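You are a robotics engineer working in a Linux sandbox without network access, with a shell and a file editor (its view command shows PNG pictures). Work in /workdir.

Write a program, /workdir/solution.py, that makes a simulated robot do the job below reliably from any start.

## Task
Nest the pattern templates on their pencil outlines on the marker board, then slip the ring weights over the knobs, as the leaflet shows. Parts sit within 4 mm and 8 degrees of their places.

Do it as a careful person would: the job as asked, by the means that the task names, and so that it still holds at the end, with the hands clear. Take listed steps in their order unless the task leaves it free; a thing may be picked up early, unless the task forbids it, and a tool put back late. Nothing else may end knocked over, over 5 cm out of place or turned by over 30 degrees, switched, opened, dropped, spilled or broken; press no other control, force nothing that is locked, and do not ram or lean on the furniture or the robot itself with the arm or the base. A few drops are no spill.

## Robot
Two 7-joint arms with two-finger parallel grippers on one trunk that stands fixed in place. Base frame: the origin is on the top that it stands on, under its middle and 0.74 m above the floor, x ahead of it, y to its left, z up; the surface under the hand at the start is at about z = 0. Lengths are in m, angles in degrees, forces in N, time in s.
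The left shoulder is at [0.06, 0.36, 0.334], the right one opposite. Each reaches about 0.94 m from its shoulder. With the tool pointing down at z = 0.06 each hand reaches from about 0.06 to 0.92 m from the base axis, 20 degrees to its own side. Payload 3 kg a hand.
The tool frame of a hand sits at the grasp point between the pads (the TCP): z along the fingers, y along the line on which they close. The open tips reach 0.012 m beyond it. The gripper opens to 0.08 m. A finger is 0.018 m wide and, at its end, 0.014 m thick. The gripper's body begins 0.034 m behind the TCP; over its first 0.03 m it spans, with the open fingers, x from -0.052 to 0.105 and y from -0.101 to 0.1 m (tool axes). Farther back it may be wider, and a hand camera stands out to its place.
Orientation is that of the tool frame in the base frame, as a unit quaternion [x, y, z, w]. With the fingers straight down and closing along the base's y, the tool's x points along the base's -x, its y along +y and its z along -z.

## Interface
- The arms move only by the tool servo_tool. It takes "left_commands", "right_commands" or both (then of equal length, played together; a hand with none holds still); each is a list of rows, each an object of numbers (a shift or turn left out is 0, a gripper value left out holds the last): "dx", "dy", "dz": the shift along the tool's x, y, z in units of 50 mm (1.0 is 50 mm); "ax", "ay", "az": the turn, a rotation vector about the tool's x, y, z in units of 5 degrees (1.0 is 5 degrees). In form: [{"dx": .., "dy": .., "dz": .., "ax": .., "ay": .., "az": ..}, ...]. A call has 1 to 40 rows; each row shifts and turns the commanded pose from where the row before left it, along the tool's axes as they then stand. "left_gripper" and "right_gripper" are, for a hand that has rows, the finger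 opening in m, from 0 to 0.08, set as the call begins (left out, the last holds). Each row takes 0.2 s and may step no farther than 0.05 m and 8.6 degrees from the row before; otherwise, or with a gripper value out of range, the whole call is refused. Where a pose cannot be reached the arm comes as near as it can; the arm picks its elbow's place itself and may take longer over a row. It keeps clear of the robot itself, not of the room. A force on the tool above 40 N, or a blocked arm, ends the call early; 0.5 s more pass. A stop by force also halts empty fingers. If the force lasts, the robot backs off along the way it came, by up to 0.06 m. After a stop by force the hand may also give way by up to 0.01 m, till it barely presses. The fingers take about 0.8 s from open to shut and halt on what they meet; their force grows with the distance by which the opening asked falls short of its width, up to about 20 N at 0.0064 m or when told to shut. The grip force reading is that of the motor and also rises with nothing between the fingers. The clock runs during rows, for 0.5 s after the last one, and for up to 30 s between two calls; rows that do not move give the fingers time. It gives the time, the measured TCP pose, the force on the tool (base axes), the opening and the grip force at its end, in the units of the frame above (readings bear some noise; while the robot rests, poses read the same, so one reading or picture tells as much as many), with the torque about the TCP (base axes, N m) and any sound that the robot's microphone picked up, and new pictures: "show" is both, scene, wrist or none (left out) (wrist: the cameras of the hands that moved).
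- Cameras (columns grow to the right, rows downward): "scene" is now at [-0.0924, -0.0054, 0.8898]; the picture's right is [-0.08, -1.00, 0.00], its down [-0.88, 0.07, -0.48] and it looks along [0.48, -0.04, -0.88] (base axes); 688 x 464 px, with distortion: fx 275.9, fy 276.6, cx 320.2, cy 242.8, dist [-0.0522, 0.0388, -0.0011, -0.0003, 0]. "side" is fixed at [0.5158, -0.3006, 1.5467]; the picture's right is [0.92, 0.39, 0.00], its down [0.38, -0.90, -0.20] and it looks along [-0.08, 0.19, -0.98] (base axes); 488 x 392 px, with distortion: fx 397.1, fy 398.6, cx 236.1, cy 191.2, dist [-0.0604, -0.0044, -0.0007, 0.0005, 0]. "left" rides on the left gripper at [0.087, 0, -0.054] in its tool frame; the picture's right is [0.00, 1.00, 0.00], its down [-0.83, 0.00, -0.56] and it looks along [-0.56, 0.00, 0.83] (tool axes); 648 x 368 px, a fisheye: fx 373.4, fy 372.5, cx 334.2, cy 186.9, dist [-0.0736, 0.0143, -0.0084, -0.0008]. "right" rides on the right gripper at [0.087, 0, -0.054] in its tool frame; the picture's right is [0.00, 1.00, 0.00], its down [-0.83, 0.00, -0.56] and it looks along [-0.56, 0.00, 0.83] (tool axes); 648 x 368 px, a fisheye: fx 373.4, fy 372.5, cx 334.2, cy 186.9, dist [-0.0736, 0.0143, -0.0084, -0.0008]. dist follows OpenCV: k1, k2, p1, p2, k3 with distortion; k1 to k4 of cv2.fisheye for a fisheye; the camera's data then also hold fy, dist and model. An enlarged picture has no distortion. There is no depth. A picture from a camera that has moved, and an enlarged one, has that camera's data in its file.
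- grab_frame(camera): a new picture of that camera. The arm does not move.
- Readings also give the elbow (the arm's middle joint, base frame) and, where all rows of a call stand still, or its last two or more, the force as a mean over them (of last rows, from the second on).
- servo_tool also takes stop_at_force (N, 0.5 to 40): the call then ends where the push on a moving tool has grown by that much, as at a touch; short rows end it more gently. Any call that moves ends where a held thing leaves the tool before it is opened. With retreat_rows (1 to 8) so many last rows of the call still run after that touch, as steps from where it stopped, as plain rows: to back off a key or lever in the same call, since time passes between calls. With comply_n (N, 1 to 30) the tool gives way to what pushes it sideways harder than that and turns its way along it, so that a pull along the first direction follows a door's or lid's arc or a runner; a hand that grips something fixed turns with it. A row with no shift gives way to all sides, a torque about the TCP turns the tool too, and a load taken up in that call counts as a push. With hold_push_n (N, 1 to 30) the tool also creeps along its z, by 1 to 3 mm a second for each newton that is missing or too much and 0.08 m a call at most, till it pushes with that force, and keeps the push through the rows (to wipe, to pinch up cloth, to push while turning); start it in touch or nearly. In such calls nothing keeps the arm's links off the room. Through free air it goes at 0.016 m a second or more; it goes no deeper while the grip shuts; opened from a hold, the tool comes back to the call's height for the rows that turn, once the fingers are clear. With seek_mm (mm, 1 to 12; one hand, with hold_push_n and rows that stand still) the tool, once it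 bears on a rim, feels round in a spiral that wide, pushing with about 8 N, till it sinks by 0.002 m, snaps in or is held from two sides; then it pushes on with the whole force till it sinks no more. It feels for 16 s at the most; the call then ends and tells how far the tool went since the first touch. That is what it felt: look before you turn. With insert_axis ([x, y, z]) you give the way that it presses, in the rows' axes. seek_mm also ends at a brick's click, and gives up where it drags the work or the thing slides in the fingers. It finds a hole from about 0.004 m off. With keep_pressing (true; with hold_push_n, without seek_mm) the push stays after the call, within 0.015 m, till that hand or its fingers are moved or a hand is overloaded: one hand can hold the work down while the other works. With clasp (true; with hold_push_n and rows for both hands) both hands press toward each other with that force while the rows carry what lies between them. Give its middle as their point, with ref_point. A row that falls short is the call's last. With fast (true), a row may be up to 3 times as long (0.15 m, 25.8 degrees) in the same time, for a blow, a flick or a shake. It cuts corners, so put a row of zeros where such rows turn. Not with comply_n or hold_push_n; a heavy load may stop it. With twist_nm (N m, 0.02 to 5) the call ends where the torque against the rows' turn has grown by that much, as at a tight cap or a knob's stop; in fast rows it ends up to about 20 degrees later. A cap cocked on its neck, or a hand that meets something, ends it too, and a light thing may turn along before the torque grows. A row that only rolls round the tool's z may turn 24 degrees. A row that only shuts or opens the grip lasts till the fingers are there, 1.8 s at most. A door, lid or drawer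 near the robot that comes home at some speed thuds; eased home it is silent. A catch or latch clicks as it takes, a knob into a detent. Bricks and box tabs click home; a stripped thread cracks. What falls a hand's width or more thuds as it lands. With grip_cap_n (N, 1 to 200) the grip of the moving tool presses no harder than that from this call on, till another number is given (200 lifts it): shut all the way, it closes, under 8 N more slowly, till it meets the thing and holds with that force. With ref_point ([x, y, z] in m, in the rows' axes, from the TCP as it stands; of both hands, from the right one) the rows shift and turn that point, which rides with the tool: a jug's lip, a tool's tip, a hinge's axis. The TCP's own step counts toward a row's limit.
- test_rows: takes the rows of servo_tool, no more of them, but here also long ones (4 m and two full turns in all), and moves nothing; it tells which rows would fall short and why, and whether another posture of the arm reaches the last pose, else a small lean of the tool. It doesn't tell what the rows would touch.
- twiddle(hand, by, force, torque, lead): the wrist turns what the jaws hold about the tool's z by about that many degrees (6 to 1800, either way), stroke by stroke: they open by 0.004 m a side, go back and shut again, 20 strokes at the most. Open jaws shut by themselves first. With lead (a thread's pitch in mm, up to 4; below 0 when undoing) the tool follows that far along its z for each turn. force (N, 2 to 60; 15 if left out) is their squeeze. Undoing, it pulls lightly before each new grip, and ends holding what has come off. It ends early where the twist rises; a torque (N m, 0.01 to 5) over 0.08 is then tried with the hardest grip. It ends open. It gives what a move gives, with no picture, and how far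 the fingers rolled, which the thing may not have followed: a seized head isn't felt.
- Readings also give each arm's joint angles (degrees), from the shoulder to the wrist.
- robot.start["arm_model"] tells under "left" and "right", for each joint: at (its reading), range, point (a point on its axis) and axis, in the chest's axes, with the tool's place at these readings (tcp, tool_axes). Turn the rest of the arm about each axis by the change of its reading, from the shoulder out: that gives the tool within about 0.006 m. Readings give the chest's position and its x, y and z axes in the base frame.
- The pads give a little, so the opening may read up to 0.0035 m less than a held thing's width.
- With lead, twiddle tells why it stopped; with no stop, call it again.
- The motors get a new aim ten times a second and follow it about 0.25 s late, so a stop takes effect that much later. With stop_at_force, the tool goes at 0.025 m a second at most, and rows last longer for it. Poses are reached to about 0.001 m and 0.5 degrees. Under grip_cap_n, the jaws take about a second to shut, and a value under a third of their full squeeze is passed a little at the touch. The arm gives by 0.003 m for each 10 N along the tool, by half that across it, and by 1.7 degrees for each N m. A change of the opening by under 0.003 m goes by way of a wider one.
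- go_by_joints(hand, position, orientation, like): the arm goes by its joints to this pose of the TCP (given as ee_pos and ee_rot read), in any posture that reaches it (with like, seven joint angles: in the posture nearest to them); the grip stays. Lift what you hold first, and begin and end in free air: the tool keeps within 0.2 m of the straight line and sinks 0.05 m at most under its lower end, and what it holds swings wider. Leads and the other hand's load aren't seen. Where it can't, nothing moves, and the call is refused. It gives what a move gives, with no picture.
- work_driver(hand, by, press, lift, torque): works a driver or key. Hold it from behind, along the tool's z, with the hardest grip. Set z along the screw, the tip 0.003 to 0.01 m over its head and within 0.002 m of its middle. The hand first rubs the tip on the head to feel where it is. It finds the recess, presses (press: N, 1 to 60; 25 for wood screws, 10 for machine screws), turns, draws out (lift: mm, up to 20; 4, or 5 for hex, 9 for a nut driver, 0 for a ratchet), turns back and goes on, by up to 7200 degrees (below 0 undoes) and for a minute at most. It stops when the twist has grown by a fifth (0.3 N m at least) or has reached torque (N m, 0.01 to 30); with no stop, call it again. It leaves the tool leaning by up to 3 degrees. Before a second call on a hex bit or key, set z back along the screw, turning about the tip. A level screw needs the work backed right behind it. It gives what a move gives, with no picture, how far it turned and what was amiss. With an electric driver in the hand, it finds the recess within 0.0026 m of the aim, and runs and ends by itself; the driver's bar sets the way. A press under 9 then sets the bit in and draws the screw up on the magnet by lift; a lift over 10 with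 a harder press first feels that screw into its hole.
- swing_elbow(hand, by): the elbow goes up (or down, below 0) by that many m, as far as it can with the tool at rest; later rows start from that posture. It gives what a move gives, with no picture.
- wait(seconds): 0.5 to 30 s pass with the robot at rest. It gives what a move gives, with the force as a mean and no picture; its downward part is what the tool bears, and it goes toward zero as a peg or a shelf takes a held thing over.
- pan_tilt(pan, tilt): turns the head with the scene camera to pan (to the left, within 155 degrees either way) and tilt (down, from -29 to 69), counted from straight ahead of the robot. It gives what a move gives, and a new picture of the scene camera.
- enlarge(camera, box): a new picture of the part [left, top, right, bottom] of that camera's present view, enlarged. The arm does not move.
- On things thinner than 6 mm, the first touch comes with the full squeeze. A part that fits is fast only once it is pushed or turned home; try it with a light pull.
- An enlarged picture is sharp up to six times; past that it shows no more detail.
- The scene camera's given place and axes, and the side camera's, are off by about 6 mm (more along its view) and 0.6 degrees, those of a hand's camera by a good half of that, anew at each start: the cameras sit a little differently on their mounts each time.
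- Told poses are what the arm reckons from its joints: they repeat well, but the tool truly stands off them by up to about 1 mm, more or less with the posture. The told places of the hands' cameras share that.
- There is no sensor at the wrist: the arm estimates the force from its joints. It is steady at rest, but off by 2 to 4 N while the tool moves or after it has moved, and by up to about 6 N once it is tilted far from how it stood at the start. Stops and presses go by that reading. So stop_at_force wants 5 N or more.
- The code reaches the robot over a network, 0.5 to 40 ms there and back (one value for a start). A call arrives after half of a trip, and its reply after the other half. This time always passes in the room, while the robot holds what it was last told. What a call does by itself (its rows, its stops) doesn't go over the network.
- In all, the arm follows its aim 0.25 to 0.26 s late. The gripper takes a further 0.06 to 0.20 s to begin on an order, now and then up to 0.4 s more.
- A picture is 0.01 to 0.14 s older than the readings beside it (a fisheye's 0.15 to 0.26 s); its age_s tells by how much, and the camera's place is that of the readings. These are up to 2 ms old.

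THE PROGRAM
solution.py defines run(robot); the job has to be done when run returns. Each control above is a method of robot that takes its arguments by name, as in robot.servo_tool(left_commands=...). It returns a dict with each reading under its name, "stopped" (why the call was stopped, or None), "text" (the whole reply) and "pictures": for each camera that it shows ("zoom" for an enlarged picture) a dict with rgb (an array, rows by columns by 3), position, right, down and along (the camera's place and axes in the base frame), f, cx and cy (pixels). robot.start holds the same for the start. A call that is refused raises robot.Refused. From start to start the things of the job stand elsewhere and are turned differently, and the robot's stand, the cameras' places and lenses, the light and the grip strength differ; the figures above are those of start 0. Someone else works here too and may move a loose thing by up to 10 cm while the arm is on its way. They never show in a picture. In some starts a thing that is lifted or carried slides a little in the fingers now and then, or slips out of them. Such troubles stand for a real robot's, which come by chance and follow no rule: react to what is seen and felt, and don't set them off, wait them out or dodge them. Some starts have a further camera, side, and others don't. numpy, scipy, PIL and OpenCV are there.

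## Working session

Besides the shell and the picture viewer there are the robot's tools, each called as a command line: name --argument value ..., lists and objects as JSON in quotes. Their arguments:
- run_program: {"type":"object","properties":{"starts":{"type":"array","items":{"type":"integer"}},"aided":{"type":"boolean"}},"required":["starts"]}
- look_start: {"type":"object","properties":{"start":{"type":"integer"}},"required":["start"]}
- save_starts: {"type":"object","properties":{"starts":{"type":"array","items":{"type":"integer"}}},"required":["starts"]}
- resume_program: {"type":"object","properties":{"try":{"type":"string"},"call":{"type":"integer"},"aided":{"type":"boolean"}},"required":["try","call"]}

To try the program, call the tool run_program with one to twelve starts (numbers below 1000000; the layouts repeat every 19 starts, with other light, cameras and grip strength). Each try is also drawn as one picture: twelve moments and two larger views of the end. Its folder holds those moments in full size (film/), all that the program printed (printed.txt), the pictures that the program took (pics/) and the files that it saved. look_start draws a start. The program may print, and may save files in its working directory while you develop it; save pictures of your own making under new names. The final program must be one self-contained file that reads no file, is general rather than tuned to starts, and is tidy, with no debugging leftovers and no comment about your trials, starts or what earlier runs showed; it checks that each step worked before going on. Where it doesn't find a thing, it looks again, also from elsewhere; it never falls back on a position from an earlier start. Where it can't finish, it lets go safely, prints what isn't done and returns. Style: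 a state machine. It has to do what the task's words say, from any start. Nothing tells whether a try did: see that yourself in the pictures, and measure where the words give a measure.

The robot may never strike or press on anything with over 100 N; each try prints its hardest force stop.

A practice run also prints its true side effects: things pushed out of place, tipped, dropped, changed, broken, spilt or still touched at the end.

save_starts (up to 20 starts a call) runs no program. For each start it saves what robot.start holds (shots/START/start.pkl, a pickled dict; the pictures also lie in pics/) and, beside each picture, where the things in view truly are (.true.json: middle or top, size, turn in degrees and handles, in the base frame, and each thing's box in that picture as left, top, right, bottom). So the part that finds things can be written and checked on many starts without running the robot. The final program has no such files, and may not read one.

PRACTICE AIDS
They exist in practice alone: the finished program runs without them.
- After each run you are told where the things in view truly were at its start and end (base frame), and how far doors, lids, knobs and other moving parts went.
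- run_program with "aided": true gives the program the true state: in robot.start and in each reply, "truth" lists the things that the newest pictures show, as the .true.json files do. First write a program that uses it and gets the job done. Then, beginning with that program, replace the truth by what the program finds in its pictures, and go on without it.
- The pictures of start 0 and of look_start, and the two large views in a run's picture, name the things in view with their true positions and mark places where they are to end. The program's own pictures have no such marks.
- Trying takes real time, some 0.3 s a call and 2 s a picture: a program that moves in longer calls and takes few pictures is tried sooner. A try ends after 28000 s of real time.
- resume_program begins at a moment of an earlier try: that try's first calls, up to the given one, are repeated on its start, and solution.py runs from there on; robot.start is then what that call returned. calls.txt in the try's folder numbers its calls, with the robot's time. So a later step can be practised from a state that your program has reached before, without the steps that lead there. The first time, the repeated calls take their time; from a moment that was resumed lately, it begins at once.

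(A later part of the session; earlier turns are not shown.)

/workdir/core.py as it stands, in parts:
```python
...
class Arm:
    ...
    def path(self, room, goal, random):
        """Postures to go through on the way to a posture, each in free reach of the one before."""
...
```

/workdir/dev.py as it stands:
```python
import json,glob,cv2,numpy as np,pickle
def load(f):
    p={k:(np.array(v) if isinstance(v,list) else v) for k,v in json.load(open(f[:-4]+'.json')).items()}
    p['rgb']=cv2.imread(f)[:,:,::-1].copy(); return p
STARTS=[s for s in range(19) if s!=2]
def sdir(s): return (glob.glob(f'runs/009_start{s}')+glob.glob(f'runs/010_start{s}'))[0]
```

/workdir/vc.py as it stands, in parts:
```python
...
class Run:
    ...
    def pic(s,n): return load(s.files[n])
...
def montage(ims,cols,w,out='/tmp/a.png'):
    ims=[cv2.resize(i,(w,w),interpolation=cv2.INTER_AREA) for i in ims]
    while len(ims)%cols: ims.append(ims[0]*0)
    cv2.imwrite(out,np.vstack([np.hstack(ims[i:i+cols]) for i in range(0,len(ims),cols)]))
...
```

run_program --starts '[3,8,20017,12]'

```text
start 3: the program ran to its end; ended at 841 s after 510 calls; force stops 0; side effects: none; picture: runs/028_start3/film.png
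truly, at the start (base frame, m): marker board middle [0.343, -0.092, 0.007], turned -91.0 degrees; pocket flap template middle [0.275, 0.322, 0.021], turned -90.0 degrees; pocket flap template middle [0.275, 0.168, 0.021], turned 90.0 degrees; diamond gusset template middle [0.263, -0.395, 0.021], turned 50.0 degrees; vent gusset template middle [0.424, -0.561, 0.021], turned -67.0 degrees; vent gusset template middle [0.323, -0.519, 0.021], turned -155.0 degrees; pocket flap template middle [0.362, 0.322, 0.021], turned 90.0 degrees; pocket flap template middle [0.362, 0.168, 0.021], turned -90.0 degrees; cuff template middle [0.368, -0.372, 0.021], turned -90.0 degrees; zip guard template middle [0.314, -0.646, 0.015], turned -169.0 degrees; placket template middle [0.457, -0.368, 0.021], turned -90.0 degrees; sleeve tab template middle [0.654, -0.442, 0.015], turned 122.0 degrees; ring weight middle [0.414, 0.471, 0.007], turned 131.0 degrees; ring weight middle [0.111, 0.216, 0.007], turned -18.0 degrees; ring weight middle [0.438, 0.15, 0.013], turned 124.0 degrees; ring weight middle [0.557, 0.177, 0.007], turned -152.0 degrees
truly, at the end (base frame, m): marker board middle [0.343, -0.092, 0.007], turned -91.0 degrees; pocket flap template middle [0.275, 0.322, 0.021], turned -90.0 degrees; pocket flap template middle [0.261, -0.022, 0.024], turned 90.0 degrees; diamond gusset template middle [0.291, -0.091, 0.024], turned 90.0 degrees; vent gusset template middle [0.292, 0.031, 0.024], turned 90.0 degrees; vent gusset template middle [0.29, -0.213, 0.024], turned -91.0 degrees; pocket flap template middle [0.362, 0.322, 0.021], turned 90.0 degrees; pocket flap template middle [0.26, -0.159, 0.024], turned 89.0 degrees; cuff template middle [0.56, -0.506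, 0.015], turned -90.0 degrees; zip guard template middle [0.314, -0.646, 0.015], turned -169.0 degrees; placket template middle [0.457, -0.368, 0.021], turned -90.0 degrees; sleeve tab template middle [0.654, -0.442, 0.015], turned 122.0 degrees; ring weight middle [0.414, 0.471, 0.007], turned 131.0 degrees; ring weight middle [0.111, 0.216, 0.007], turned -18.0 degrees; ring weight middle [0.438, 0.15, 0.013], turned 124.0 degrees; ring weight middle [0.557, 0.177, 0.007], turned -152.0 degrees
CARRY: PRACTICE laid vent gusset down at [ 0.35 -0.19]
CARRY: the vent gusset is not in the fingers
CARRY: PRACTICE laid vent gusset down at [ 0.32 -0.41]
GRASP: the cuff is not in the fingers
CARRY: PRACTICE laid diamond gusset down at [ 0.34 -0.3 ]
Not done: pocket flap (step 4), pocket flap (step 4), zip guard (step 5), cuff (step 5), sleeve tab (step 6), placket (step 6), ring weight (step 7), ring weight (step 7), ring weight (step 7), ring weight (step 7), ring weight (step 7)

start 8: the program ran to its end; ended at 1265 s after 650 calls; force stops 0; side effects: none; picture: runs/028_start8/film.png
truly, at the start (base frame, m): marker board middle [0.361, -0.087, 0.007], turned -89.0 degrees; pocket flap template middle [0.275, 0.322, 0.021], turned -90.0 degrees; pocket flap template middle [0.336, 0.146, 0.021], turned 34.0 degrees; diamond gusset template middle [0.175, -0.197, 0.015], turned 177.0 degrees; vent gusset template middle [0.372, -0.651, 0.015], turned -11.0 degrees; vent gusset template middle [0.211, -0.591, 0.015], turned -134.0 degrees; pocket flap template middle [0.362, 0.322, 0.021], turned 90.0 degrees; pocket flap template middle [0.179, 0.002, 0.015], turned 89.0 degrees; cuff template middle [0.368, -0.372, 0.021], turned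 -90.0 degrees; zip guard template middle [0.558, -0.413, 0.015], turned 85.0 degrees; placket template middle [0.457, -0.368, 0.021], turned -90.0 degrees; sleeve tab template middle [0.571, -0.559, 0.015], turned 79.0 degrees; ring weight middle [0.165, 0.219, 0.007], turned -34.0 degrees; ring weight middle [0.605, 0.413, 0.007], turned -13.0 degrees; ring weight middle [0.513, 0.442, 0.007], turned 92.0 degrees; ring weight middle [0.462, 0.182, 0.013], turned 60.0 degrees
truly, at the end (base frame, m): marker board middle [0.361, -0.087, 0.007], turned -89.0 degrees; pocket flap template middle [0.275, 0.322, 0.021], turned -90.0 degrees; pocket flap template middle [0.277, -0.02, 0.024], turned 91.0 degrees; diamond gusset template middle [0.569, 0.278, 0.015], turned 160.0 degrees; vent gusset template middle [0.358, -0.247, 0.011], turned -10.0 degrees; vent gusset template middle [0.211, -0.591, 0.015], turned -134.0 degrees; pocket flap template middle [0.362, 0.322, 0.021], turned 90.0 degrees; pocket flap template middle [0.28, -0.157, 0.024], turned 92.0 degrees; cuff template middle [0.343, -0.495, 0.021], turned -180.0 degrees; zip guard template middle [0.558, -0.413, 0.015], turned 85.0 degrees; placket template middle [0.632, -0.556, 0.015], turned 80.0 degrees; sleeve tab template middle [0.571, -0.559, 0.015], turned 79.0 degrees; ring weight middle [0.434, 0.211, 0.013], turned -56.0 degrees; ring weight middle [0.605, 0.413, 0.007], turned -13.0 degrees; ring weight middle [0.513, 0.442, 0.007], turned 92.0 degrees; ring weight middle [0.446, 0.293, 0.013], turned 60.0 degrees
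CARRY: PRACTICE laid vent gusset down at [ 0.37 -0.24]
GRASP: the right arm did not finish its move (stopped in row 7 (right hand): the held thing left the tool; the commanded pose is now the measured one)
GRASP: the left arm did not finish its move (stopped in row 7 (left hand): the held thing left the tool; the commanded pose is now the measured one)
CHOOSE: no grip for the vent gusset is clear
CHOOSE: no grip for the vent gusset is clear
CHOOSE: no grip for the vent gusset is clear
CHOOSE: no grip for the vent gusset is clear
CHOOSE: no grip for the vent gusset is clear
CHOOSE: no grip for the vent gusset is clear
CHOOSE: no grip for the vent gusset is clear
CHOOSE: no grip for the vent gusset is clear
Not done: vent gusset (step 3), vent gusset (step 3), diamond gusset (step 3), pocket flap (step 4), pocket flap (step 4), zip guard (step 5), cuff (step 5), sleeve tab (step 6), placket (step 6), ring weight (step 7), ring weight (step 7), ring weight (step 7), ring weight (step 7), ring weight (step 7)

start 20017: the program ran to its end; ended at 1705 s after 973 calls; force stops 0; side effects: none; picture: runs/028_start20017/film.png
truly, at the start (base frame, m): marker board middle [0.342, -0.09, 0.007], turned -90.0 degrees; pocket flap template middle [0.266, 0.319, 0.021], turned -89.0 degrees; pocket flap template middle [0.268, 0.165, 0.021], turned 91.0 degrees; diamond gusset template middle [0.387, -0.352, 0.021], turned 78.0 degrees; vent gusset template middle [0.283, -0.287, 0.021], turned -60.0 degrees; vent gusset template middle [0.208, -0.637, 0.015], turned 121.0 degrees; pocket flap template middle [0.352, 0.321, 0.021], turned 91.0 degrees; pocket flap template middle [0.355, 0.167, 0.021], turned -89.0 degrees; cuff template middle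 [0.174, -0.47, 0.015], turned 109.0 degrees; zip guard template middle [0.316, -0.512, 0.021], turned -142.0 degrees; placket template middle [0.457, -0.368, 0.021], turned -90.0 degrees; sleeve tab template middle [0.457, -0.522, 0.021], turned -90.0 degrees; ring weight middle [0.568, 0.237, 0.007], turned -76.0 degrees; ring weight middle [0.541, 0.374, 0.007], turned -57.0 degrees; ring weight middle [0.456, 0.151, 0.013], turned -145.0 degrees; ring weight middle [0.601, 0.14, 0.007], turned -19.0 degrees
truly, at the end (base frame, m): marker board middle [0.342, -0.09, 0.007], turned -90.0 degrees; pocket flap template middle [0.319, 0.177, 0.021], turned -130.0 degrees; pocket flap template middle [0.26, -0.021, 0.024], turned 90.0 degrees; diamond gusset template middle [0.597, -0.47, 0.015], turned -70.0 degrees; vent gusset template middle [0.307, -0.199, 0.015], turned -109.0 degrees; vent gusset template middle [0.29, 0.033, 0.024], turned 90.0 degrees; pocket flap template middle [0.352, 0.321, 0.021], turned 91.0 degrees; pocket flap template middle [0.259, -0.158, 0.024], turned 90.0 degrees; cuff template middle [0.174, -0.47, 0.015], turned 109.0 degrees; zip guard template middle [0.316, -0.512, 0.021], turned -142.0 degrees; placket template middle [0.379, -0.424, 0.021], turned 0.0 degrees; sleeve tab template middle [0.548, -0.587, 0.015], turned -76.0 degrees; ring weight middle [0.568, 0.237, 0.007], turned -76.0 degrees; ring weight middle [0.541, 0.374, 0.007], turned -57.0 degrees; ring weight middle [0.456, 0.151, 0.013], turned -145.0 degrees; ring weight middle [0.601, 0.14, 0.007], turned -19.0 degrees
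CARRY: PRACTICE laid vent gusset down at [ 0.31 -0.2 ]
SET_DOWN: the vent gusset has shifted in the fingers
CARRY: the placket is not in the fingers
GRASP: the vent gusset is not in the fingers
GRASP: the sleeve tab is not in the fingers
CHOOSE: no grip for the vent gusset is clear
CHOOSE: no grip for the vent gusset is clear
SEARCH: no vent gusset is to be seen
CHOOSE: no grip for the vent gusset is clear
CHOOSE: no grip for the vent gusset is clear
Not done: vent gusset (step 3), diamond gusset (step 3), pocket flap (step 4), pocket flap (step 4), zip guard (step 5), cuff (step 5), sleeve tab (step 6), placket (step 6), ring weight (step 7), ring weight (step 7), ring weight (step 7), ring weight (step 7), ring weight (step 7)

start 12: the program ran to its end; ended at 1350 s after 711 calls; force stops 0; side effects: none; picture: runs/028_start12/film.png
truly, at the start (base frame, m): marker board middle [0.382, -0.096, 0.007], turned -90.0 degrees; pocket flap template middle [0.275, 0.322, 0.021], turned -90.0 degrees; pocket flap template middle [0.275, 0.168, 0.021], turned 90.0 degrees; diamond gusset template middle [0.28, -0.32, 0.021], turned -70.0 degrees; vent gusset template middle [0.466, -0.542, 0.021], turned -101.0 degrees; pocket flap template middle [0.405, 0.323, 0.021], turned 174.0 degrees; pocket flap template middle [0.351, 0.161, 0.021], turned 89.0 degrees; cuff template middle [0.368, -0.372, 0.021], turned -90.0 degrees; zip guard template middle [0.179, -0.561, 0.015], turned 125.0 degrees; placket template middle [0.457, -0.368, 0.021], turned -90.0 degrees; sleeve tab template middle [0.171, -0.418, 0.015], turned -84.0 degrees; ring weight middle [0.624, 0.205, 0.007], turned 165.0 degrees; ring weight middle [0.281, 0.465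, 0.007], turned 97.0 degrees; ring weight middle [0.551, 0.208, 0.007], turned -89.0 degrees; ring weight middle [0.582, 0.274, 0.007], turned -26.0 degrees; ring weight middle [0.297, -0.506, 0.013], turned -21.0 degrees
truly, at the end (base frame, m): marker board middle [0.382, -0.096, 0.007], turned -90.0 degrees; pocket flap template middle [0.581, -0.474, 0.015], turned -81.0 degrees; pocket flap template middle [0.432, 0.314, 0.021], turned 121.0 degrees; diamond gusset template middle [0.399, -0.515, 0.021], turned -60.0 degrees; vent gusset template middle [0.25, -0.074, 0.011], turned 127.0 degrees; vent gusset template middle [0.466, -0.542, 0.021], turned -101.0 degrees; pocket flap template middle [0.3, -0.165, 0.024], turned 91.0 degrees; pocket flap template middle [0.298, -0.029, 0.024], turned 91.0 degrees; cuff template middle [0.368, -0.372, 0.021], turned -90.0 degrees; zip guard template middle [0.179, -0.561, 0.015], turned 125.0 degrees; placket template middle [0.457, -0.368, 0.021], turned -90.0 degrees; sleeve tab template middle [0.171, -0.418, 0.015], turned -84.0 degrees; ring weight middle [0.624, 0.205, 0.007], turned 165.0 degrees; ring weight middle [0.281, 0.465, 0.007], turned 97.0 degrees; ring weight middle [0.582, 0.34, 0.007], turned -79.0 degrees; ring weight middle [0.582, 0.274, 0.007], turned -26.0 degrees
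CARRY: PRACTICE laid vent gusset down at [ 0.25 -0.06]
CHOOSE: no grip for the vent gusset is clear
CHOOSE: no grip for the vent gusset is clear
CHOOSE: no grip for the vent gusset is clear
CHOOSE: no grip for the vent gusset is clear
CHOOSE: no grip for the vent gusset is clear
CHOOSE: no grip for the vent gusset is clear
CHOOSE: no grip for the vent gusset is clear
CHOOSE: no grip for the vent gusset is clear
CHOOSE: no grip for the vent gusset is clear
CHOOSE: no grip for the vent gusset is clear
Not done: vent gusset (step 3), vent gusset (step 3), diamond gusset (step 3), pocket flap (step 4), pocket flap (step 4), zip guard (step 5), cuff (step 5), sleeve tab (step 6), placket (step 6), ring weight (step 7), ring weight (step 7), ring weight (step 7), ring weight (step 7), ring weight (step 7)
```

```bash
cd /workdir && cat lf.sh; ./lf.sh 028_3 2>/dev/null | head -5; ls runs | tail -5; cat vc.py | head -50
```

```text
#!/bin/bash
# plans, measures and troubles with positions: lf.sh run [from to]
awk -v a=${2:-0} -v b=${3:-99999} '{s=$0; sub(/^\[ */,"",s); n=s+0; if(n>=a&&n<=b) print}' /workdir/runs/${1/_/_start}/log.txt | grep "measure\|PLAN\|PRINT\|LOOSE\|out of reach\|False" | grep -v "measure.*NONE" | sed -E 's/^\[ *([0-9]+) [^]]*\]/\1/; s/ +/ /g; s/\[ /[/g; s/ \]/]/g; s/(\.[0-9])[0-9]([] ])/\1\2/g; s/ d \[[^]]*\] \[[^]]*\]//; s/; the commanded.*//; s/did not finish its move//' | cut -c1-170
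48 measure v48 pocket flap [1.0, 0.4] face 1.0 c 1.0 at [362.0 169.5 6.] [0. 0. -90.3]
50 measure v50 pocket flap [1.0, 0.4] face 1.0 c 1.0 at [275.8 323.6 6.] [-0. 0. -90.2]
52 measure v52 pocket flap [1.0, 0.4] face 1.0 c 1.0 at [362.8 323.4 6.] [-0. -0. 89.6]
54 measure v54 pocket flap [1.0, 0.4] face 1.0 c 1.0 at [275.1 170. 6.] [0. -0. 89.7]
56 measure v56 ring weight [0.9] face 1.0 c 0.9 at [437.8 151.2 6.] [0. 0. 0.]
027_start20022
028_start12
028_start20017
028_start3
028_start8
# vision cases: load & draw
import sys,pickle,glob,os
import core
from core import *
from dev import load
np.set_printoptions(precision=2,suppress=True,linewidth=170)
KN={k.name:k for k in KINDS}
def p6(T): return np.r_[T[:3,3]*1000,np.degrees(Rotation.from_matrix(T[:3,:3]).as_euler('ZYX'))[::-1]]
def rel(a,b): return p6(np.linalg.solve(a,b))
def P(x): return Part(KN[x[0]],x[1])
_B=Board()
class Run:
    def __init__(s,d):
        s.d=d if os.path.exists(d) else 'runs/'+d.replace('_','_start'); s.start,s.rec,s.cases=pickle.load(open(s.d+'/rec.pkl','rb'))
        s.ok=[r for r in s.rec if not isinstance(r[2],str)]
        ns=[i+1 for i,r in enumerate(s.ok) if r[0]=='enlarge']
        s.files=dict(zip(ns,sorted(glob.glob(s.d+'/pics/*_zoom.png'),key=lambda f:int(os.path.basename(f).split('_')[0]))))
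    def pic(s,n): return load(s.files[n])
    def view(s,c):
        side=s.ok[c['n']-1][1]['camera']
        cam=Camera(s.start['pictures'][side]); cam.mount,cam.stretch,cam.tint,cam.calibrated=c['mount'],c['stretch'],c['tint'],c['cal']
        p=s.pic(c['n']); v=View(p,cam,c['at'],c['w']); v.rgb=p['rgb']; v.side=side; return v
LAST={}
_tr=core.track
def _track(view,pose,sight,spreads,reaches):
    def s2(p,r):
        LAST['s']=x=sight(p,r); return x
    r=_tr(view,pose,s2,spreads,reaches); LAST["p"]=r[0]; return r
core.track=_track
def draw(v,pose,im=None,S=2,outl=None):
    pose=LAST["p"]
    if im is None: im=cv2.resize(v.rgb[:,:,::-1],None,fx=S,fy=S,interpolation=cv2.INTER_CUBIC); m=cv2.resize(v.clear,None,fx=S,fy=S); cv2.drawContours(im,cv2.findContours(m,cv2.RETR_LIST,1)[0],-1,(255,0,255),1)
    s=LAST['s']; e=s.errors(v,pose)
    for u,x in zip((v.project(apply(pose,s.points))+.5)*S-.5,e):
        cv2.circle(im,tuple(np.round(u*16).astype(int)),28,(0,255,0) if abs(x)<max(.0006,1.2*v.pixel_size) else (0,0,255),-1,cv2.LINE_AA,4)
    if outl is not None: cv2.polylines(im,[np.round(((v.project(outl)+.5)*S-.5)*16).astype(np.int32)],True,(255,255,0),1,cv2.LINE_AA,4)
    return im
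def redo(R,c,v=None):
    v=v or R.view(c); a=c['args']
    if c['what']=='board':
        for sl,x in zip(_B.slots,a[4]): sl.seat=x
        return v,*_B.track(v,a[0],a[1],a[2],[P(x) for x in a[3]])
    if c['what']=='seek':
        p,s=seek_part(v,P(a[0]),a[1],[P(x) for x in a[2]]); track_part(v,Part(KN[a[0][0]],p),GRIPPED,FINE[-1:]); return v,p,s
    if c['what']=='part': return v,*track_part(v,P(a[0]),a[1],a[2],[P(x) for x in a[3]])
def montage(ims,cols,w,out='/tmp/a.png'):
    ims=[cv2.resize(i,(w,w),interpolation=cv2.INTER_AREA) for i in ims]
    while len(ims)%cols: ims.append(ims[0]*0)
    cv2.imwrite(out,np.vstack([np.hstack(ims[i:i+cols]) for i in range(0,len(ims),cols)]))
if __name__=='__main__':
```

```bash
cd /workdir && for r in 028_8 028_12; do echo == $r; ./lf.sh $r | grep -v "measure v[0-9]* \(pocket\|ring\|cuff\|zip\|placket\|sleeve\)" | awk '/PRACTICE/{f=1} f' | head -32; done
```

```text
== 028_8
141 PRINT CARRY: PRACTICE laid vent gusset down at [0.3 -0.2]
159 LOOSE 13 ['cuff', 'diam', 'plac', 'pock', 'pock', 'ring', 'ring', 'ring', 'ring', 'ring', 'slee', 'vent', 'zip ']
159 measure SIL [159] vent gusset [0.8] [349.6 -232.8 11.7] tilt 116 head 151
162 measure SIL [159, 162] vent gusset [0.91, 0.8] [361.9 -247.8 13.8] tilt 138 head -67
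165 measure SIL [159, 162, 165] vent gusset [0.86, 0.86, 0.8] [362.1 -247.4 12.6] tilt 137 head -64
170 PLAN cuff right cost 1.4 lean 22 from [368.1 -371.6 6.] to [343.0 -494.5] SPARE [3. 4. -2. 160. -23. 36. -17.]
184 PLAN placket right cost 1.2 lean 22 from [457.0 -367.7 6.] to [387.5 -396.6] SPARE [-6. 13. 9. 146. -34. 39. -27.]
196 PLAN placket right cost 0.8 lean 22 from [387.5 -396.6 6.] to [384.4 -399.6] SPARE [-13. 7. 4. 154. 11. 40. 11.]
208 PLAN placket right cost 1.4 lean 22 from [384.4 -399.6 6.] to [367.9 -331.8] SPARE [9. 7. -13. 155. -12. 39. -14.]
215 servo_tool stopped in row 7 (right hand): the held thing left the tool
215 PRINT GRASP: the right arm  (stopped in row 7 (right hand): the held thing left the tool
238 LOOSE 13 ['cuff', 'diam', 'plac', 'pock', 'pock', 'ring', 'ring', 'ring', 'ring', 'ring', 'slee', 'vent', 'zip ']
238 measure SIL [238] vent gusset [0.9] [363.0 -244.8 8.6] tilt 137 head -67
241 measure SIL [238, 241] vent gusset [0.89, 0.8] [362.5 -247.7 13.9] tilt 135 head -68
244 measure SIL [238, 241, 244] vent gusset [0.82, 0.89, 0.9] [361.5 -247.9 13.3] tilt 137 head -67
244 PLAN placket right cost 1.2 lean 12 from [382.6 -400.3 6.] to [631.0 -557.2] SPARE [-12. 4. 5. 161. 0. 27. 2.]
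256 PLAN diamond gusset left cost 2.2 lean 22 from [175.4 -196.4 0.] to [384.8 189.1] SPARE [36. 35. 37. 123. 3. 29. 83.]
263 measure v263 diamond gusset [1.0] face 1.0 c 1.0 at [174.9 -196.8 -0.] [-0. 0. -2.6]
272 PLAN diamond gusset left cost 0.5 lean 12 from [384.8 189.1 6.] to [568.0 277.3] SPARE [18. 9. 9. 154. 0. 30. 7.]
276 measure v276 diamond gusset [1.0] face 1.0 c 1.0 at [385.3 187.5 6.] [-0. 0. -49.8]
284 PLAN ring weight left cost 0.7 lean 22 from [461.9 182.8 6.] to [445.2 293.8] SPARE [11. 21. 11. 133. 1. 48. 12.]
295 PLAN ring weight left cost 3.6 lean 47 from [165.5 218.9 -0.] to [325.9 161.6] SPARE [42. 7. 9. 163. 0. 57. 2.]
306 PLAN ring weight right cost 0.3 lean 12 from [325.9 161.6 6.] to [350.8 162.4] SPARE [70. 29. -6. 127. -0. 12. -165.]
320 PLAN ring weight left cost 0.3 lean 12 from [350.8 162.4 6.] to [397.0 167.0] SPARE [28. 8. 5. 156. 0. 28. 4.]
334 PLAN ring weight left cost 0.0 lean 12 from [397.0 167.0 6.] to [409.0 158.1] SPARE [30. 12. -0. 150. -0. 31. -0.]
345 PLAN ring weight right cost 0.5 lean 12 from [409.0 158.1 6.] to [395.8 169.6] SPARE [54. 38. 0. 103. 13. 46. 44.]
359 PLAN ring weight left cost 0.1 lean 12 from [395.8 169.6 6.] to [405.9 175.3] SPARE [30. 11. -0. 150. -0. 30. -0.]
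373 PLAN ring weight right cost 0.2 lean 12 from [405.9 175.3 6.] to [396.2 174.1] SPARE [56. 35. 1. 116. 0. 17. -183.]
387 PLAN ring weight left cost 0.3 lean 12 from [396.2 174.1 6.] to [412.4 206.3] SPARE [20. 11. 8. 151. 0. 30. 8.]
401 PLAN ring weight left cost 0.1 lean 12 from [412.4 206.3 6.] to [406.9 184.0] SPARE [30. 11. -6. 150. -0. 30. -6.]
408 servo_tool stopped in row 7 (left hand): the held thing left the tool
408 PRINT GRASP: the left arm  (stopped in row 7 (left hand): the held thing left the tool
== 028_12
149 PRINT CARRY: PRACTICE laid vent gusset down at [0.2 -0.0]
165 measure v165 vent gusset [0.51, 0.3] face 1.0 c 0.8 at [254.7 -73.7 15.6] [31.6 -27.0 128.4]
175 measure v175 vent gusset [0.47, 0.1] face 1.0 c 0.8 at [258.3 -67.8 18.0] [19.5 15.6 -128.7]
175 LOOSE 14 ['cuff', 'diam', 'plac', 'pock', 'pock', 'ring', 'ring', 'ring', 'ring', 'ring', 'slee', 'vent', 'vent', 'zip ']
175 measure SIL [165] vent gusset [0.9] [263.4 -82.9 12.7] tilt 110 head -52
178 measure SIL [165, 178] vent gusset [0.86, 0.9] [247.7 -70.6 11.7] tilt 138 head -175
181 measure SIL [165, 178, 181] vent gusset [0.9, 0.9, 0.8] [247.8 -69.9 12.7] tilt 137 head 180
181 PLAN pocket flap left cost 0.8 lean 22 from [275.0 168.6 6.] to [376.5 196.8] SPARE [32. 3. 9. 161. 0. 38. 1.]
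195 PLAN pocket flap left cost 0.5 lean 12 from [376.5 196.8 6.] to [407.2 279.0] SPARE [31. 7. -4. 156. -0. 29. -2.]
207 PLAN diamond gusset right cost 2.2 lean 32 from [280.5 -319.1 6.] to [401.3 -517.3] SPARE [-12. 1. 22. 165. 0. 46. 0.]
213 measure v213 diamond gusset [0.0] face 1.0 c 0.9 at [290.6 -347.9 6.] [0.0 0. 18.5]
213 PLAN pocket flap left cost 0.3 lean 12 from [407.2 279.0 6.] to [426.4 238.5] SPARE [23. 7. -9. 156. -0. 29. -6.]
227 PLAN pocket flap left cost 0.2 lean 12 from [426.4 238.5 6.] to [427.5 284.9] SPARE [10. 11. 8. 150. 0. 31. 7.]
239 PLAN pocket flap left cost 0.4 lean 12 from [427.5 284.9 6.] to [400.2 230.5] SPARE [6. 9. 4. 153. 11. 29. 20.]
251 PLAN pocket flap left cost 0.5 lean 12 from [400.2 230.5 6.] to [401.5 262.5] SPARE [24. 8. -2. 155. -11. 28. -18.]
263 PLAN pocket flap left cost 0.4 lean 12 from [401.5 262.5 6.] to [438.7 269.8] SPARE [7. 7. 8. 156. 0. 29. 5.]
275 PLAN pocket flap left cost 0.4 lean 12 from [438.7 269.8 6.] to [416.6 296.1] SPARE [22. 11. -8. 151. -11. 29. -25.]
287 PLAN diamond gusset right cost 2.7 lean 32 from [290.6 -347.9 6.] to [399.4 -513.9] SPARE [-47. 2. 48. 164. 0. 47. 3.]
293 measure v293 diamond gusset [1.0] face 1.0 c 1.0 at [290.7 -348.0 6.] [0. 0. 18.5]
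301 PLAN pocket flap left cost 0.4 lean 12 from [416.6 296.1 6.] to [431.7 314.2] SPARE [19. 8. -9. 155. 11. 29. 10.]
315 PLAN ring weight left cost 0.5 lean 0 from [550.8 209.2 -0.] to [580.8 342.9] SPARE [17. 23. -0. 134. -0. 23. -43.]
326 PLAN pocket flap left cost 2.5 lean 32 from [274.9 322.6 6.] to [351.5 264.7] SPARE [-2. -0. 12. 166. -0. 46. -0.]
338 PLAN pocket flap left cost 0.8 lean 22 from [351.5 264.7 6.] to [406.9 198.5] SPARE [24. 5. -6. 158. -0. 39. -1.]
350 PLAN pocket flap left cost 0.3 lean 12 from [406.9 198.5 6.] to [402.7 168.5] SPARE [33. 10. -7. 152. -11. 29. -23.]
362 PLAN pocket flap left cost 0.3 lean 12 from [402.7 168.5 6.] to [393.0 175.9] SPARE [38. 11. -9. 149. 11. 31. 9.]
374 PLAN pocket flap left cost 0.4 lean 12 from [393.0 175.9 6.] to [394.6 184.4] SPARE [39. 10. -10. 151. 11. 31. 9.]
386 PLAN pocket flap right cost 0.1 lean 12 from [394.6 184.4 6.] to [327.5 177.7] SPARE [58. 34. 1. 116. 0. 18. -182.]
401 PLAN pocket flap right cost 0.5 lean 12 from [327.5 177.7 6.] to [329.3 158.9] SPARE [67. 30. -4. 123. -11. 16. -146.]
413 PLAN pocket flap right cost 0.6 lean 0 from [329.3 158.9 6.] to [580.6 -474.1] SPARE [63. 30. 0. 119. -0. 31. -137.]
426 PRINT CHOOSE: no grip for the vent gusset is clear
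442 measure v442 vent gusset [0.54, 0.3] face 1.0 c 0.8 at [254.7 -74.5 14.5] [32.6 -26.2 128.1]
450 measure v450 vent gusset [0.46, 0.1] face 1.0 c 0.7 at [258.1 -65.3 14.9] [20.4 17.6 -129.1]
```

```bash
cd /workdir && for r in 028_20017; do echo == $r; ./lf.sh $r | grep -v "measure v[0-9]* \(pocket\|ring\|cuff\|zip\|placket\|sleeve\|diamond\)" | grep -v LOOSE | awk '/PRACTICE/{f=1} f' | head -70; done
```

```text
== 028_20017
147 PRINT CARRY: PRACTICE laid vent gusset down at [0.3 -0.2]
174 PLAN vent gusset right cost 3.3 lean 22 from [208.1 -632.8 0.] to [290.4 37.5] slot [-40. 2. -20. 165. -59. 25. -34.]
179 measure v179 vent gusset [0.91, 0.0] face 1.0 c 0.9 at [205.8 -633.0 0.] [0. 0. 120.7]
187 PRINT SET_DOWN: the vent gusset has shifted in the fingers
199 PLAN vent gusset right cost 0.6 lean 0 from [548.5 -550.9 0.] to [290.1 37.5] slot [-21. 23. 0. 132. -0. 25. -21.]
204 measure v204 vent gusset [0.92, 0.5] face 1.0 c 0.9 at [548.8 -547.9 0.] [0. -0. 50.2]
204 PLAN vent gusset right cost 0.6 lean 0 from [548.8 -547.9 0.] to [290.1 37.5] slot [-21. 23. 0. 132. 0. 25. -101.]
208 measure v208 vent gusset [0.92, 0.0] face 1.0 c 0.9 at [548.6 -548.1 0.] [-0. -0. 50.2]
247 measure v247 vent gusset [0.68, 0.0] face 1.0 c 0.7 at [303.0 -196.7 10.0] [10.2 8.6 -71.6]
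265 measure v265 vent gusset [0.69, 0.1] face 1.0 c 0.6 at [303.3 -205.2 8.8] [-0. 0. -96.8]
283 measure v283 vent gusset [0.89, 0.1] face 1.0 c 0.8 at [303.1 -199.0 8.8] [0. 0. -80.7]
283 PLAN vent gusset right cost -2.7 lean 53 from [303.1 -199.0 8.8] to [290.4 -216.6] slot [44. 21. -9. 138. -0. 74. -4.]
287 measure v287 vent gusset [0.23, 0.1] face 1.0 c 0.6 at [292.3 -191.0 0.8] [-42.3 19.3 -66.7]
289 PLAN diamond gusset right cost -0.6 lean 53 from [388.2 -352.0 6.] to [596.3 -469.4] SPARE [13. 18. 6. 144. -43. 67. -13.]
302 PLAN placket right cost -1.7 lean 53 from [458.1 -368.0 6.] to [370.3 -397.2] SPARE [-18. 20. -0. 141. 60. 61. 20.]
315 PLAN placket right cost -2.6 lean 53 from [370.3 -397.2 6.] to [393.8 -416.6] SPARE [-24. 23. 9. 136. 10. 74. 9.]
327 PLAN placket right cost -2.9 lean 53 from [393.8 -416.6 6.] to [363.2 -415.4] SPARE [-10. 26. 0. 129. 0. 78. 0.]
339 PLAN placket right cost -2.6 lean 53 from [363.2 -415.4 6.] to [379.3 -423.9] SPARE [-10. 23. -1. 135. -0. 75. -0.]
351 PLAN placket right cost -2.5 lean 53 from [379.3 -423.9 6.] to [343.0 -373.0] SPARE [-15. 25. 7. 132. -9. 77. -1.]
359 PRINT CARRY: the placket is not in the fingers
402 measure v402 vent gusset [0.55, 0.1] face 1.0 c 0.5 at [591.4 -468.3 0.] [0. -0. 30.7]
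404 measure SIL [402] vent gusset [0.7] [586.8 -442.3 26.9] tilt 58 head -45
404 measure SIL [402] diamond gusset [0.6] [587.3 -440.4 28.0] tilt 43 head -49
409 measure SIL [402, 409] vent gusset [0.64, 0.3] [596.6 -472.5 12.2] tilt 43 head -74
409 measure SIL [402, 409] diamond gusset [0.39, 0.7] [598.1 -468.3 -10.0] tilt 176 head 56
409 measure SIL [404] vent gusset [0.9] [278.6 -203.0 11.6] tilt 92 head 169
409 measure SIL [404] diamond gusset [0.7] [282.7 -191.2 17.3] tilt 81 head 172
413 measure SIL [404, 413] vent gusset [0.79, 0.8] [284.7 -188.2 21.4] tilt 76 head 142
413 measure SIL [404, 413] diamond gusset [0.57, 0.7] [280.4 -190.5 19.7] tilt 78 head 135
416 measure SIL [404, 413, 416] vent gusset [0.8, 0.81, 0.8] [284.2 -189.5 23.5] tilt 76 head 145
416 measure SIL [404, 413, 416] diamond gusset [0.54, 0.81, 0.7] [279.9 -190.5 24.9] tilt 77 head 134
420 measure v420 vent gusset [0.68, 0.0] face 1.0 c 0.6 at [587.9 -472.9 -0.] [0. 0. 20.8]
422 PLAN vent gusset left cost 1.0 lean 76 from [296.2 -197.8 19.7] to [353.1 164.0] SPARE [68. 29. 0. 119. -0. 32. 33.]
428 measure SIL [404, 413, 416, 428] vent gusset [0.77, 0.8, 0.88, 0.8] [285.0 -188.6 22.4] tilt 76 head 147
428 PLAN vent gusset left cost 1.9 lean 68 from [297.1 -196.5 18.6] to [427.6 239.5] SPARE [68. 28. -0. 123. -11. 23. 45.]
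432 measure SIL [404, 413, 416, 432] vent gusset [0.78, 0.81, 0.88, 0.7] [284.8 -188.5 23.0] tilt 75 head 146
434 PRINT GRASP: the vent gusset is not in the fingers
459 measure SIL [459] vent gusset [0.6] [589.6 -470.7 21.2] tilt 122 head 5
459 measure SIL [459] diamond gusset [0.7] [603.5 -471.1 -24.1] tilt 172 head -121
462 measure SIL [459, 462] vent gusset [0.42, 0.6] [602.0 -470.6 2.5] tilt 117 head 72
462 measure SIL [459, 462] diamond gusset [0.73, 0.7] [596.6 -470.3 -11.3] tilt 175 head -100
465 measure SIL [459, 462, 465] vent gusset [0.61, 0.49, 0.5] [591.4 -472.7 -8.9] tilt 170 head 7
465 measure SIL [459, 462, 465] diamond gusset [0.74, 0.7, 0.7] [596.4 -469.7 -11.5] tilt 174 head -173
469 PLAN sleeve tab right cost -1.3 lean 53 from [458.6 -523.4 6.] to [416.5 -353.7] SPARE [-19. 37. -3. 108. -0. 88. -2.]
482 PLAN sleeve tab right cost -0.8 lean 53 from [416.5 -353.7 6.] to [379.8 -346.3] SPARE [16. 20. 2. 140. -44. 67. -16.]
486 PLAN sleeve tab right cost -1.4 lean 53 from [415.5 -353.6 6.] to [376.2 -337.2] SPARE [2. 19. 18. 145. -58. 66. -14.]
498 PLAN sleeve tab right cost 0.9 lean 53 from [376.2 -337.2 6.] to [563.9 -591.4] SPARE [-1. 18. -12. 145. 43. 68. 11.]
511 PLAN sleeve tab right cost 1.2 lean 53 from [563.9 -591.4 0.] to [388.4 -335.8] SPARE [-12. 37. 1. 110. -55. 69. -33.]
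524 PLAN sleeve tab right cost -1.4 lean 53 from [388.4 -335.8 6.] to [403.1 -339.4] SPARE [27. 20. -7. 141. -32. 67. -15.]
536 PLAN sleeve tab right cost -0.4 lean 53 from [403.1 -339.4 6.] to [359.6 -323.8] SPARE [-22. 18. 7. 144. 45. 63. 17.]
549 PLAN sleeve tab right cost -1.7 lean 53 from [359.6 -323.8 6.] to [384.4 -353.6] SPARE [9. 17. 16. 147. -42. 68. -10.]
561 PLAN sleeve tab right cost -1.4 lean 53 from [384.4 -353.6 6.] to [377.3 -335.9] SPARE [17. 17. 3. 146. -44. 65. -14.]
573 PLAN sleeve tab right cost 1.0 lean 53 from [377.3 -335.9 6.] to [566.5 -573.2] SPARE [-1. 18. -12. 145. 43. 68. 11.]
586 PLAN sleeve tab right cost 2.0 lean 47 from [566.5 -573.2 0.] to [551.1 -589.3] SPARE [0. 33. -12. 118. -53. 53. -39.]
598 PLAN sleeve tab right cost 0.2 lean 53 from [551.1 -589.3 0.] to [342.9 158.4] SPARE [-9. 35. -2. 113. -54. 67. -33.]
605 PRINT GRASP: the sleeve tab is not in the fingers
664 measure v664 vent gusset [0.47, 0.5] face 1.0 c 0.7 at [295.4 -202.8 10.8] [-33.2 -32.2 -105.1]
664 measure SIL [646] vent gusset [1.0] [257.5 295.5 21.8] tilt 122 head -124
669 measure SIL [646, 669] vent gusset [0.95, 0.9] [286.7 327.9 -0.9] tilt 99 head -145
672 measure SIL [646, 669, 672] vent gusset [0.99, 0.71, 0.7] [282.3 320.0 5.8] tilt 90 head -123
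677 PLAN pocket flap left cost -0.6 lean 53 from [265.6 318.7 6.] to [318.5 177.1] SPARE [28. 13. -31. 157. 30. 67. 0.]
692 PRINT CHOOSE: no grip for the vent gusset is clear
740 measure v740 vent gusset [0.54, 0.1] face 0.9 c 0.5 at [594.6 -473.4 -0.] [0.0 -0.0 30.7]
742 measure SIL [740] vent gusset [0.8] [586.5 -438.3 29.3] tilt 49 head -54
742 measure SIL [740] diamond gusset [0.6] [588.3 -443.9 26.2] tilt 45 head -42
742 measure SIL [742] vent gusset [0.9] [283.0 -195.1 20.0] tilt 91 head 170
742 measure SIL [742] diamond gusset [0.7] [280.1 -197.1 11.5] tilt 81 head 173
745 measure SIL [742, 745] vent gusset [0.82, 0.8] [284.6 -188.5 23.3] tilt 74 head 145
745 measure SIL [742, 745] diamond gusset [0.56, 0.8] [282.2 -190.2 12.3] tilt 94 head 139
748 measure SIL [742, 745, 748] vent gusset [0.81, 0.79, 0.8] [284.2 -188.2 24.7] tilt 69 head 146
```

```bash
cd /workdir && cat > /tmp/m.py <<'E'
import sys; sys.path.insert(0,'/workdir')
from vc import *
R=Run(sys.argv[1]); ns=[int(a) for a in sys.argv[2:]]
montage([R.pic(n)['rgb'][:,:,::-1].copy() for n in ns],min(len(ns),3),400)
E
cp /tmp/m.py pm.py; python3 pm.py 028_20017 402 420 646 404 413 416
```

```text
(no output)
```

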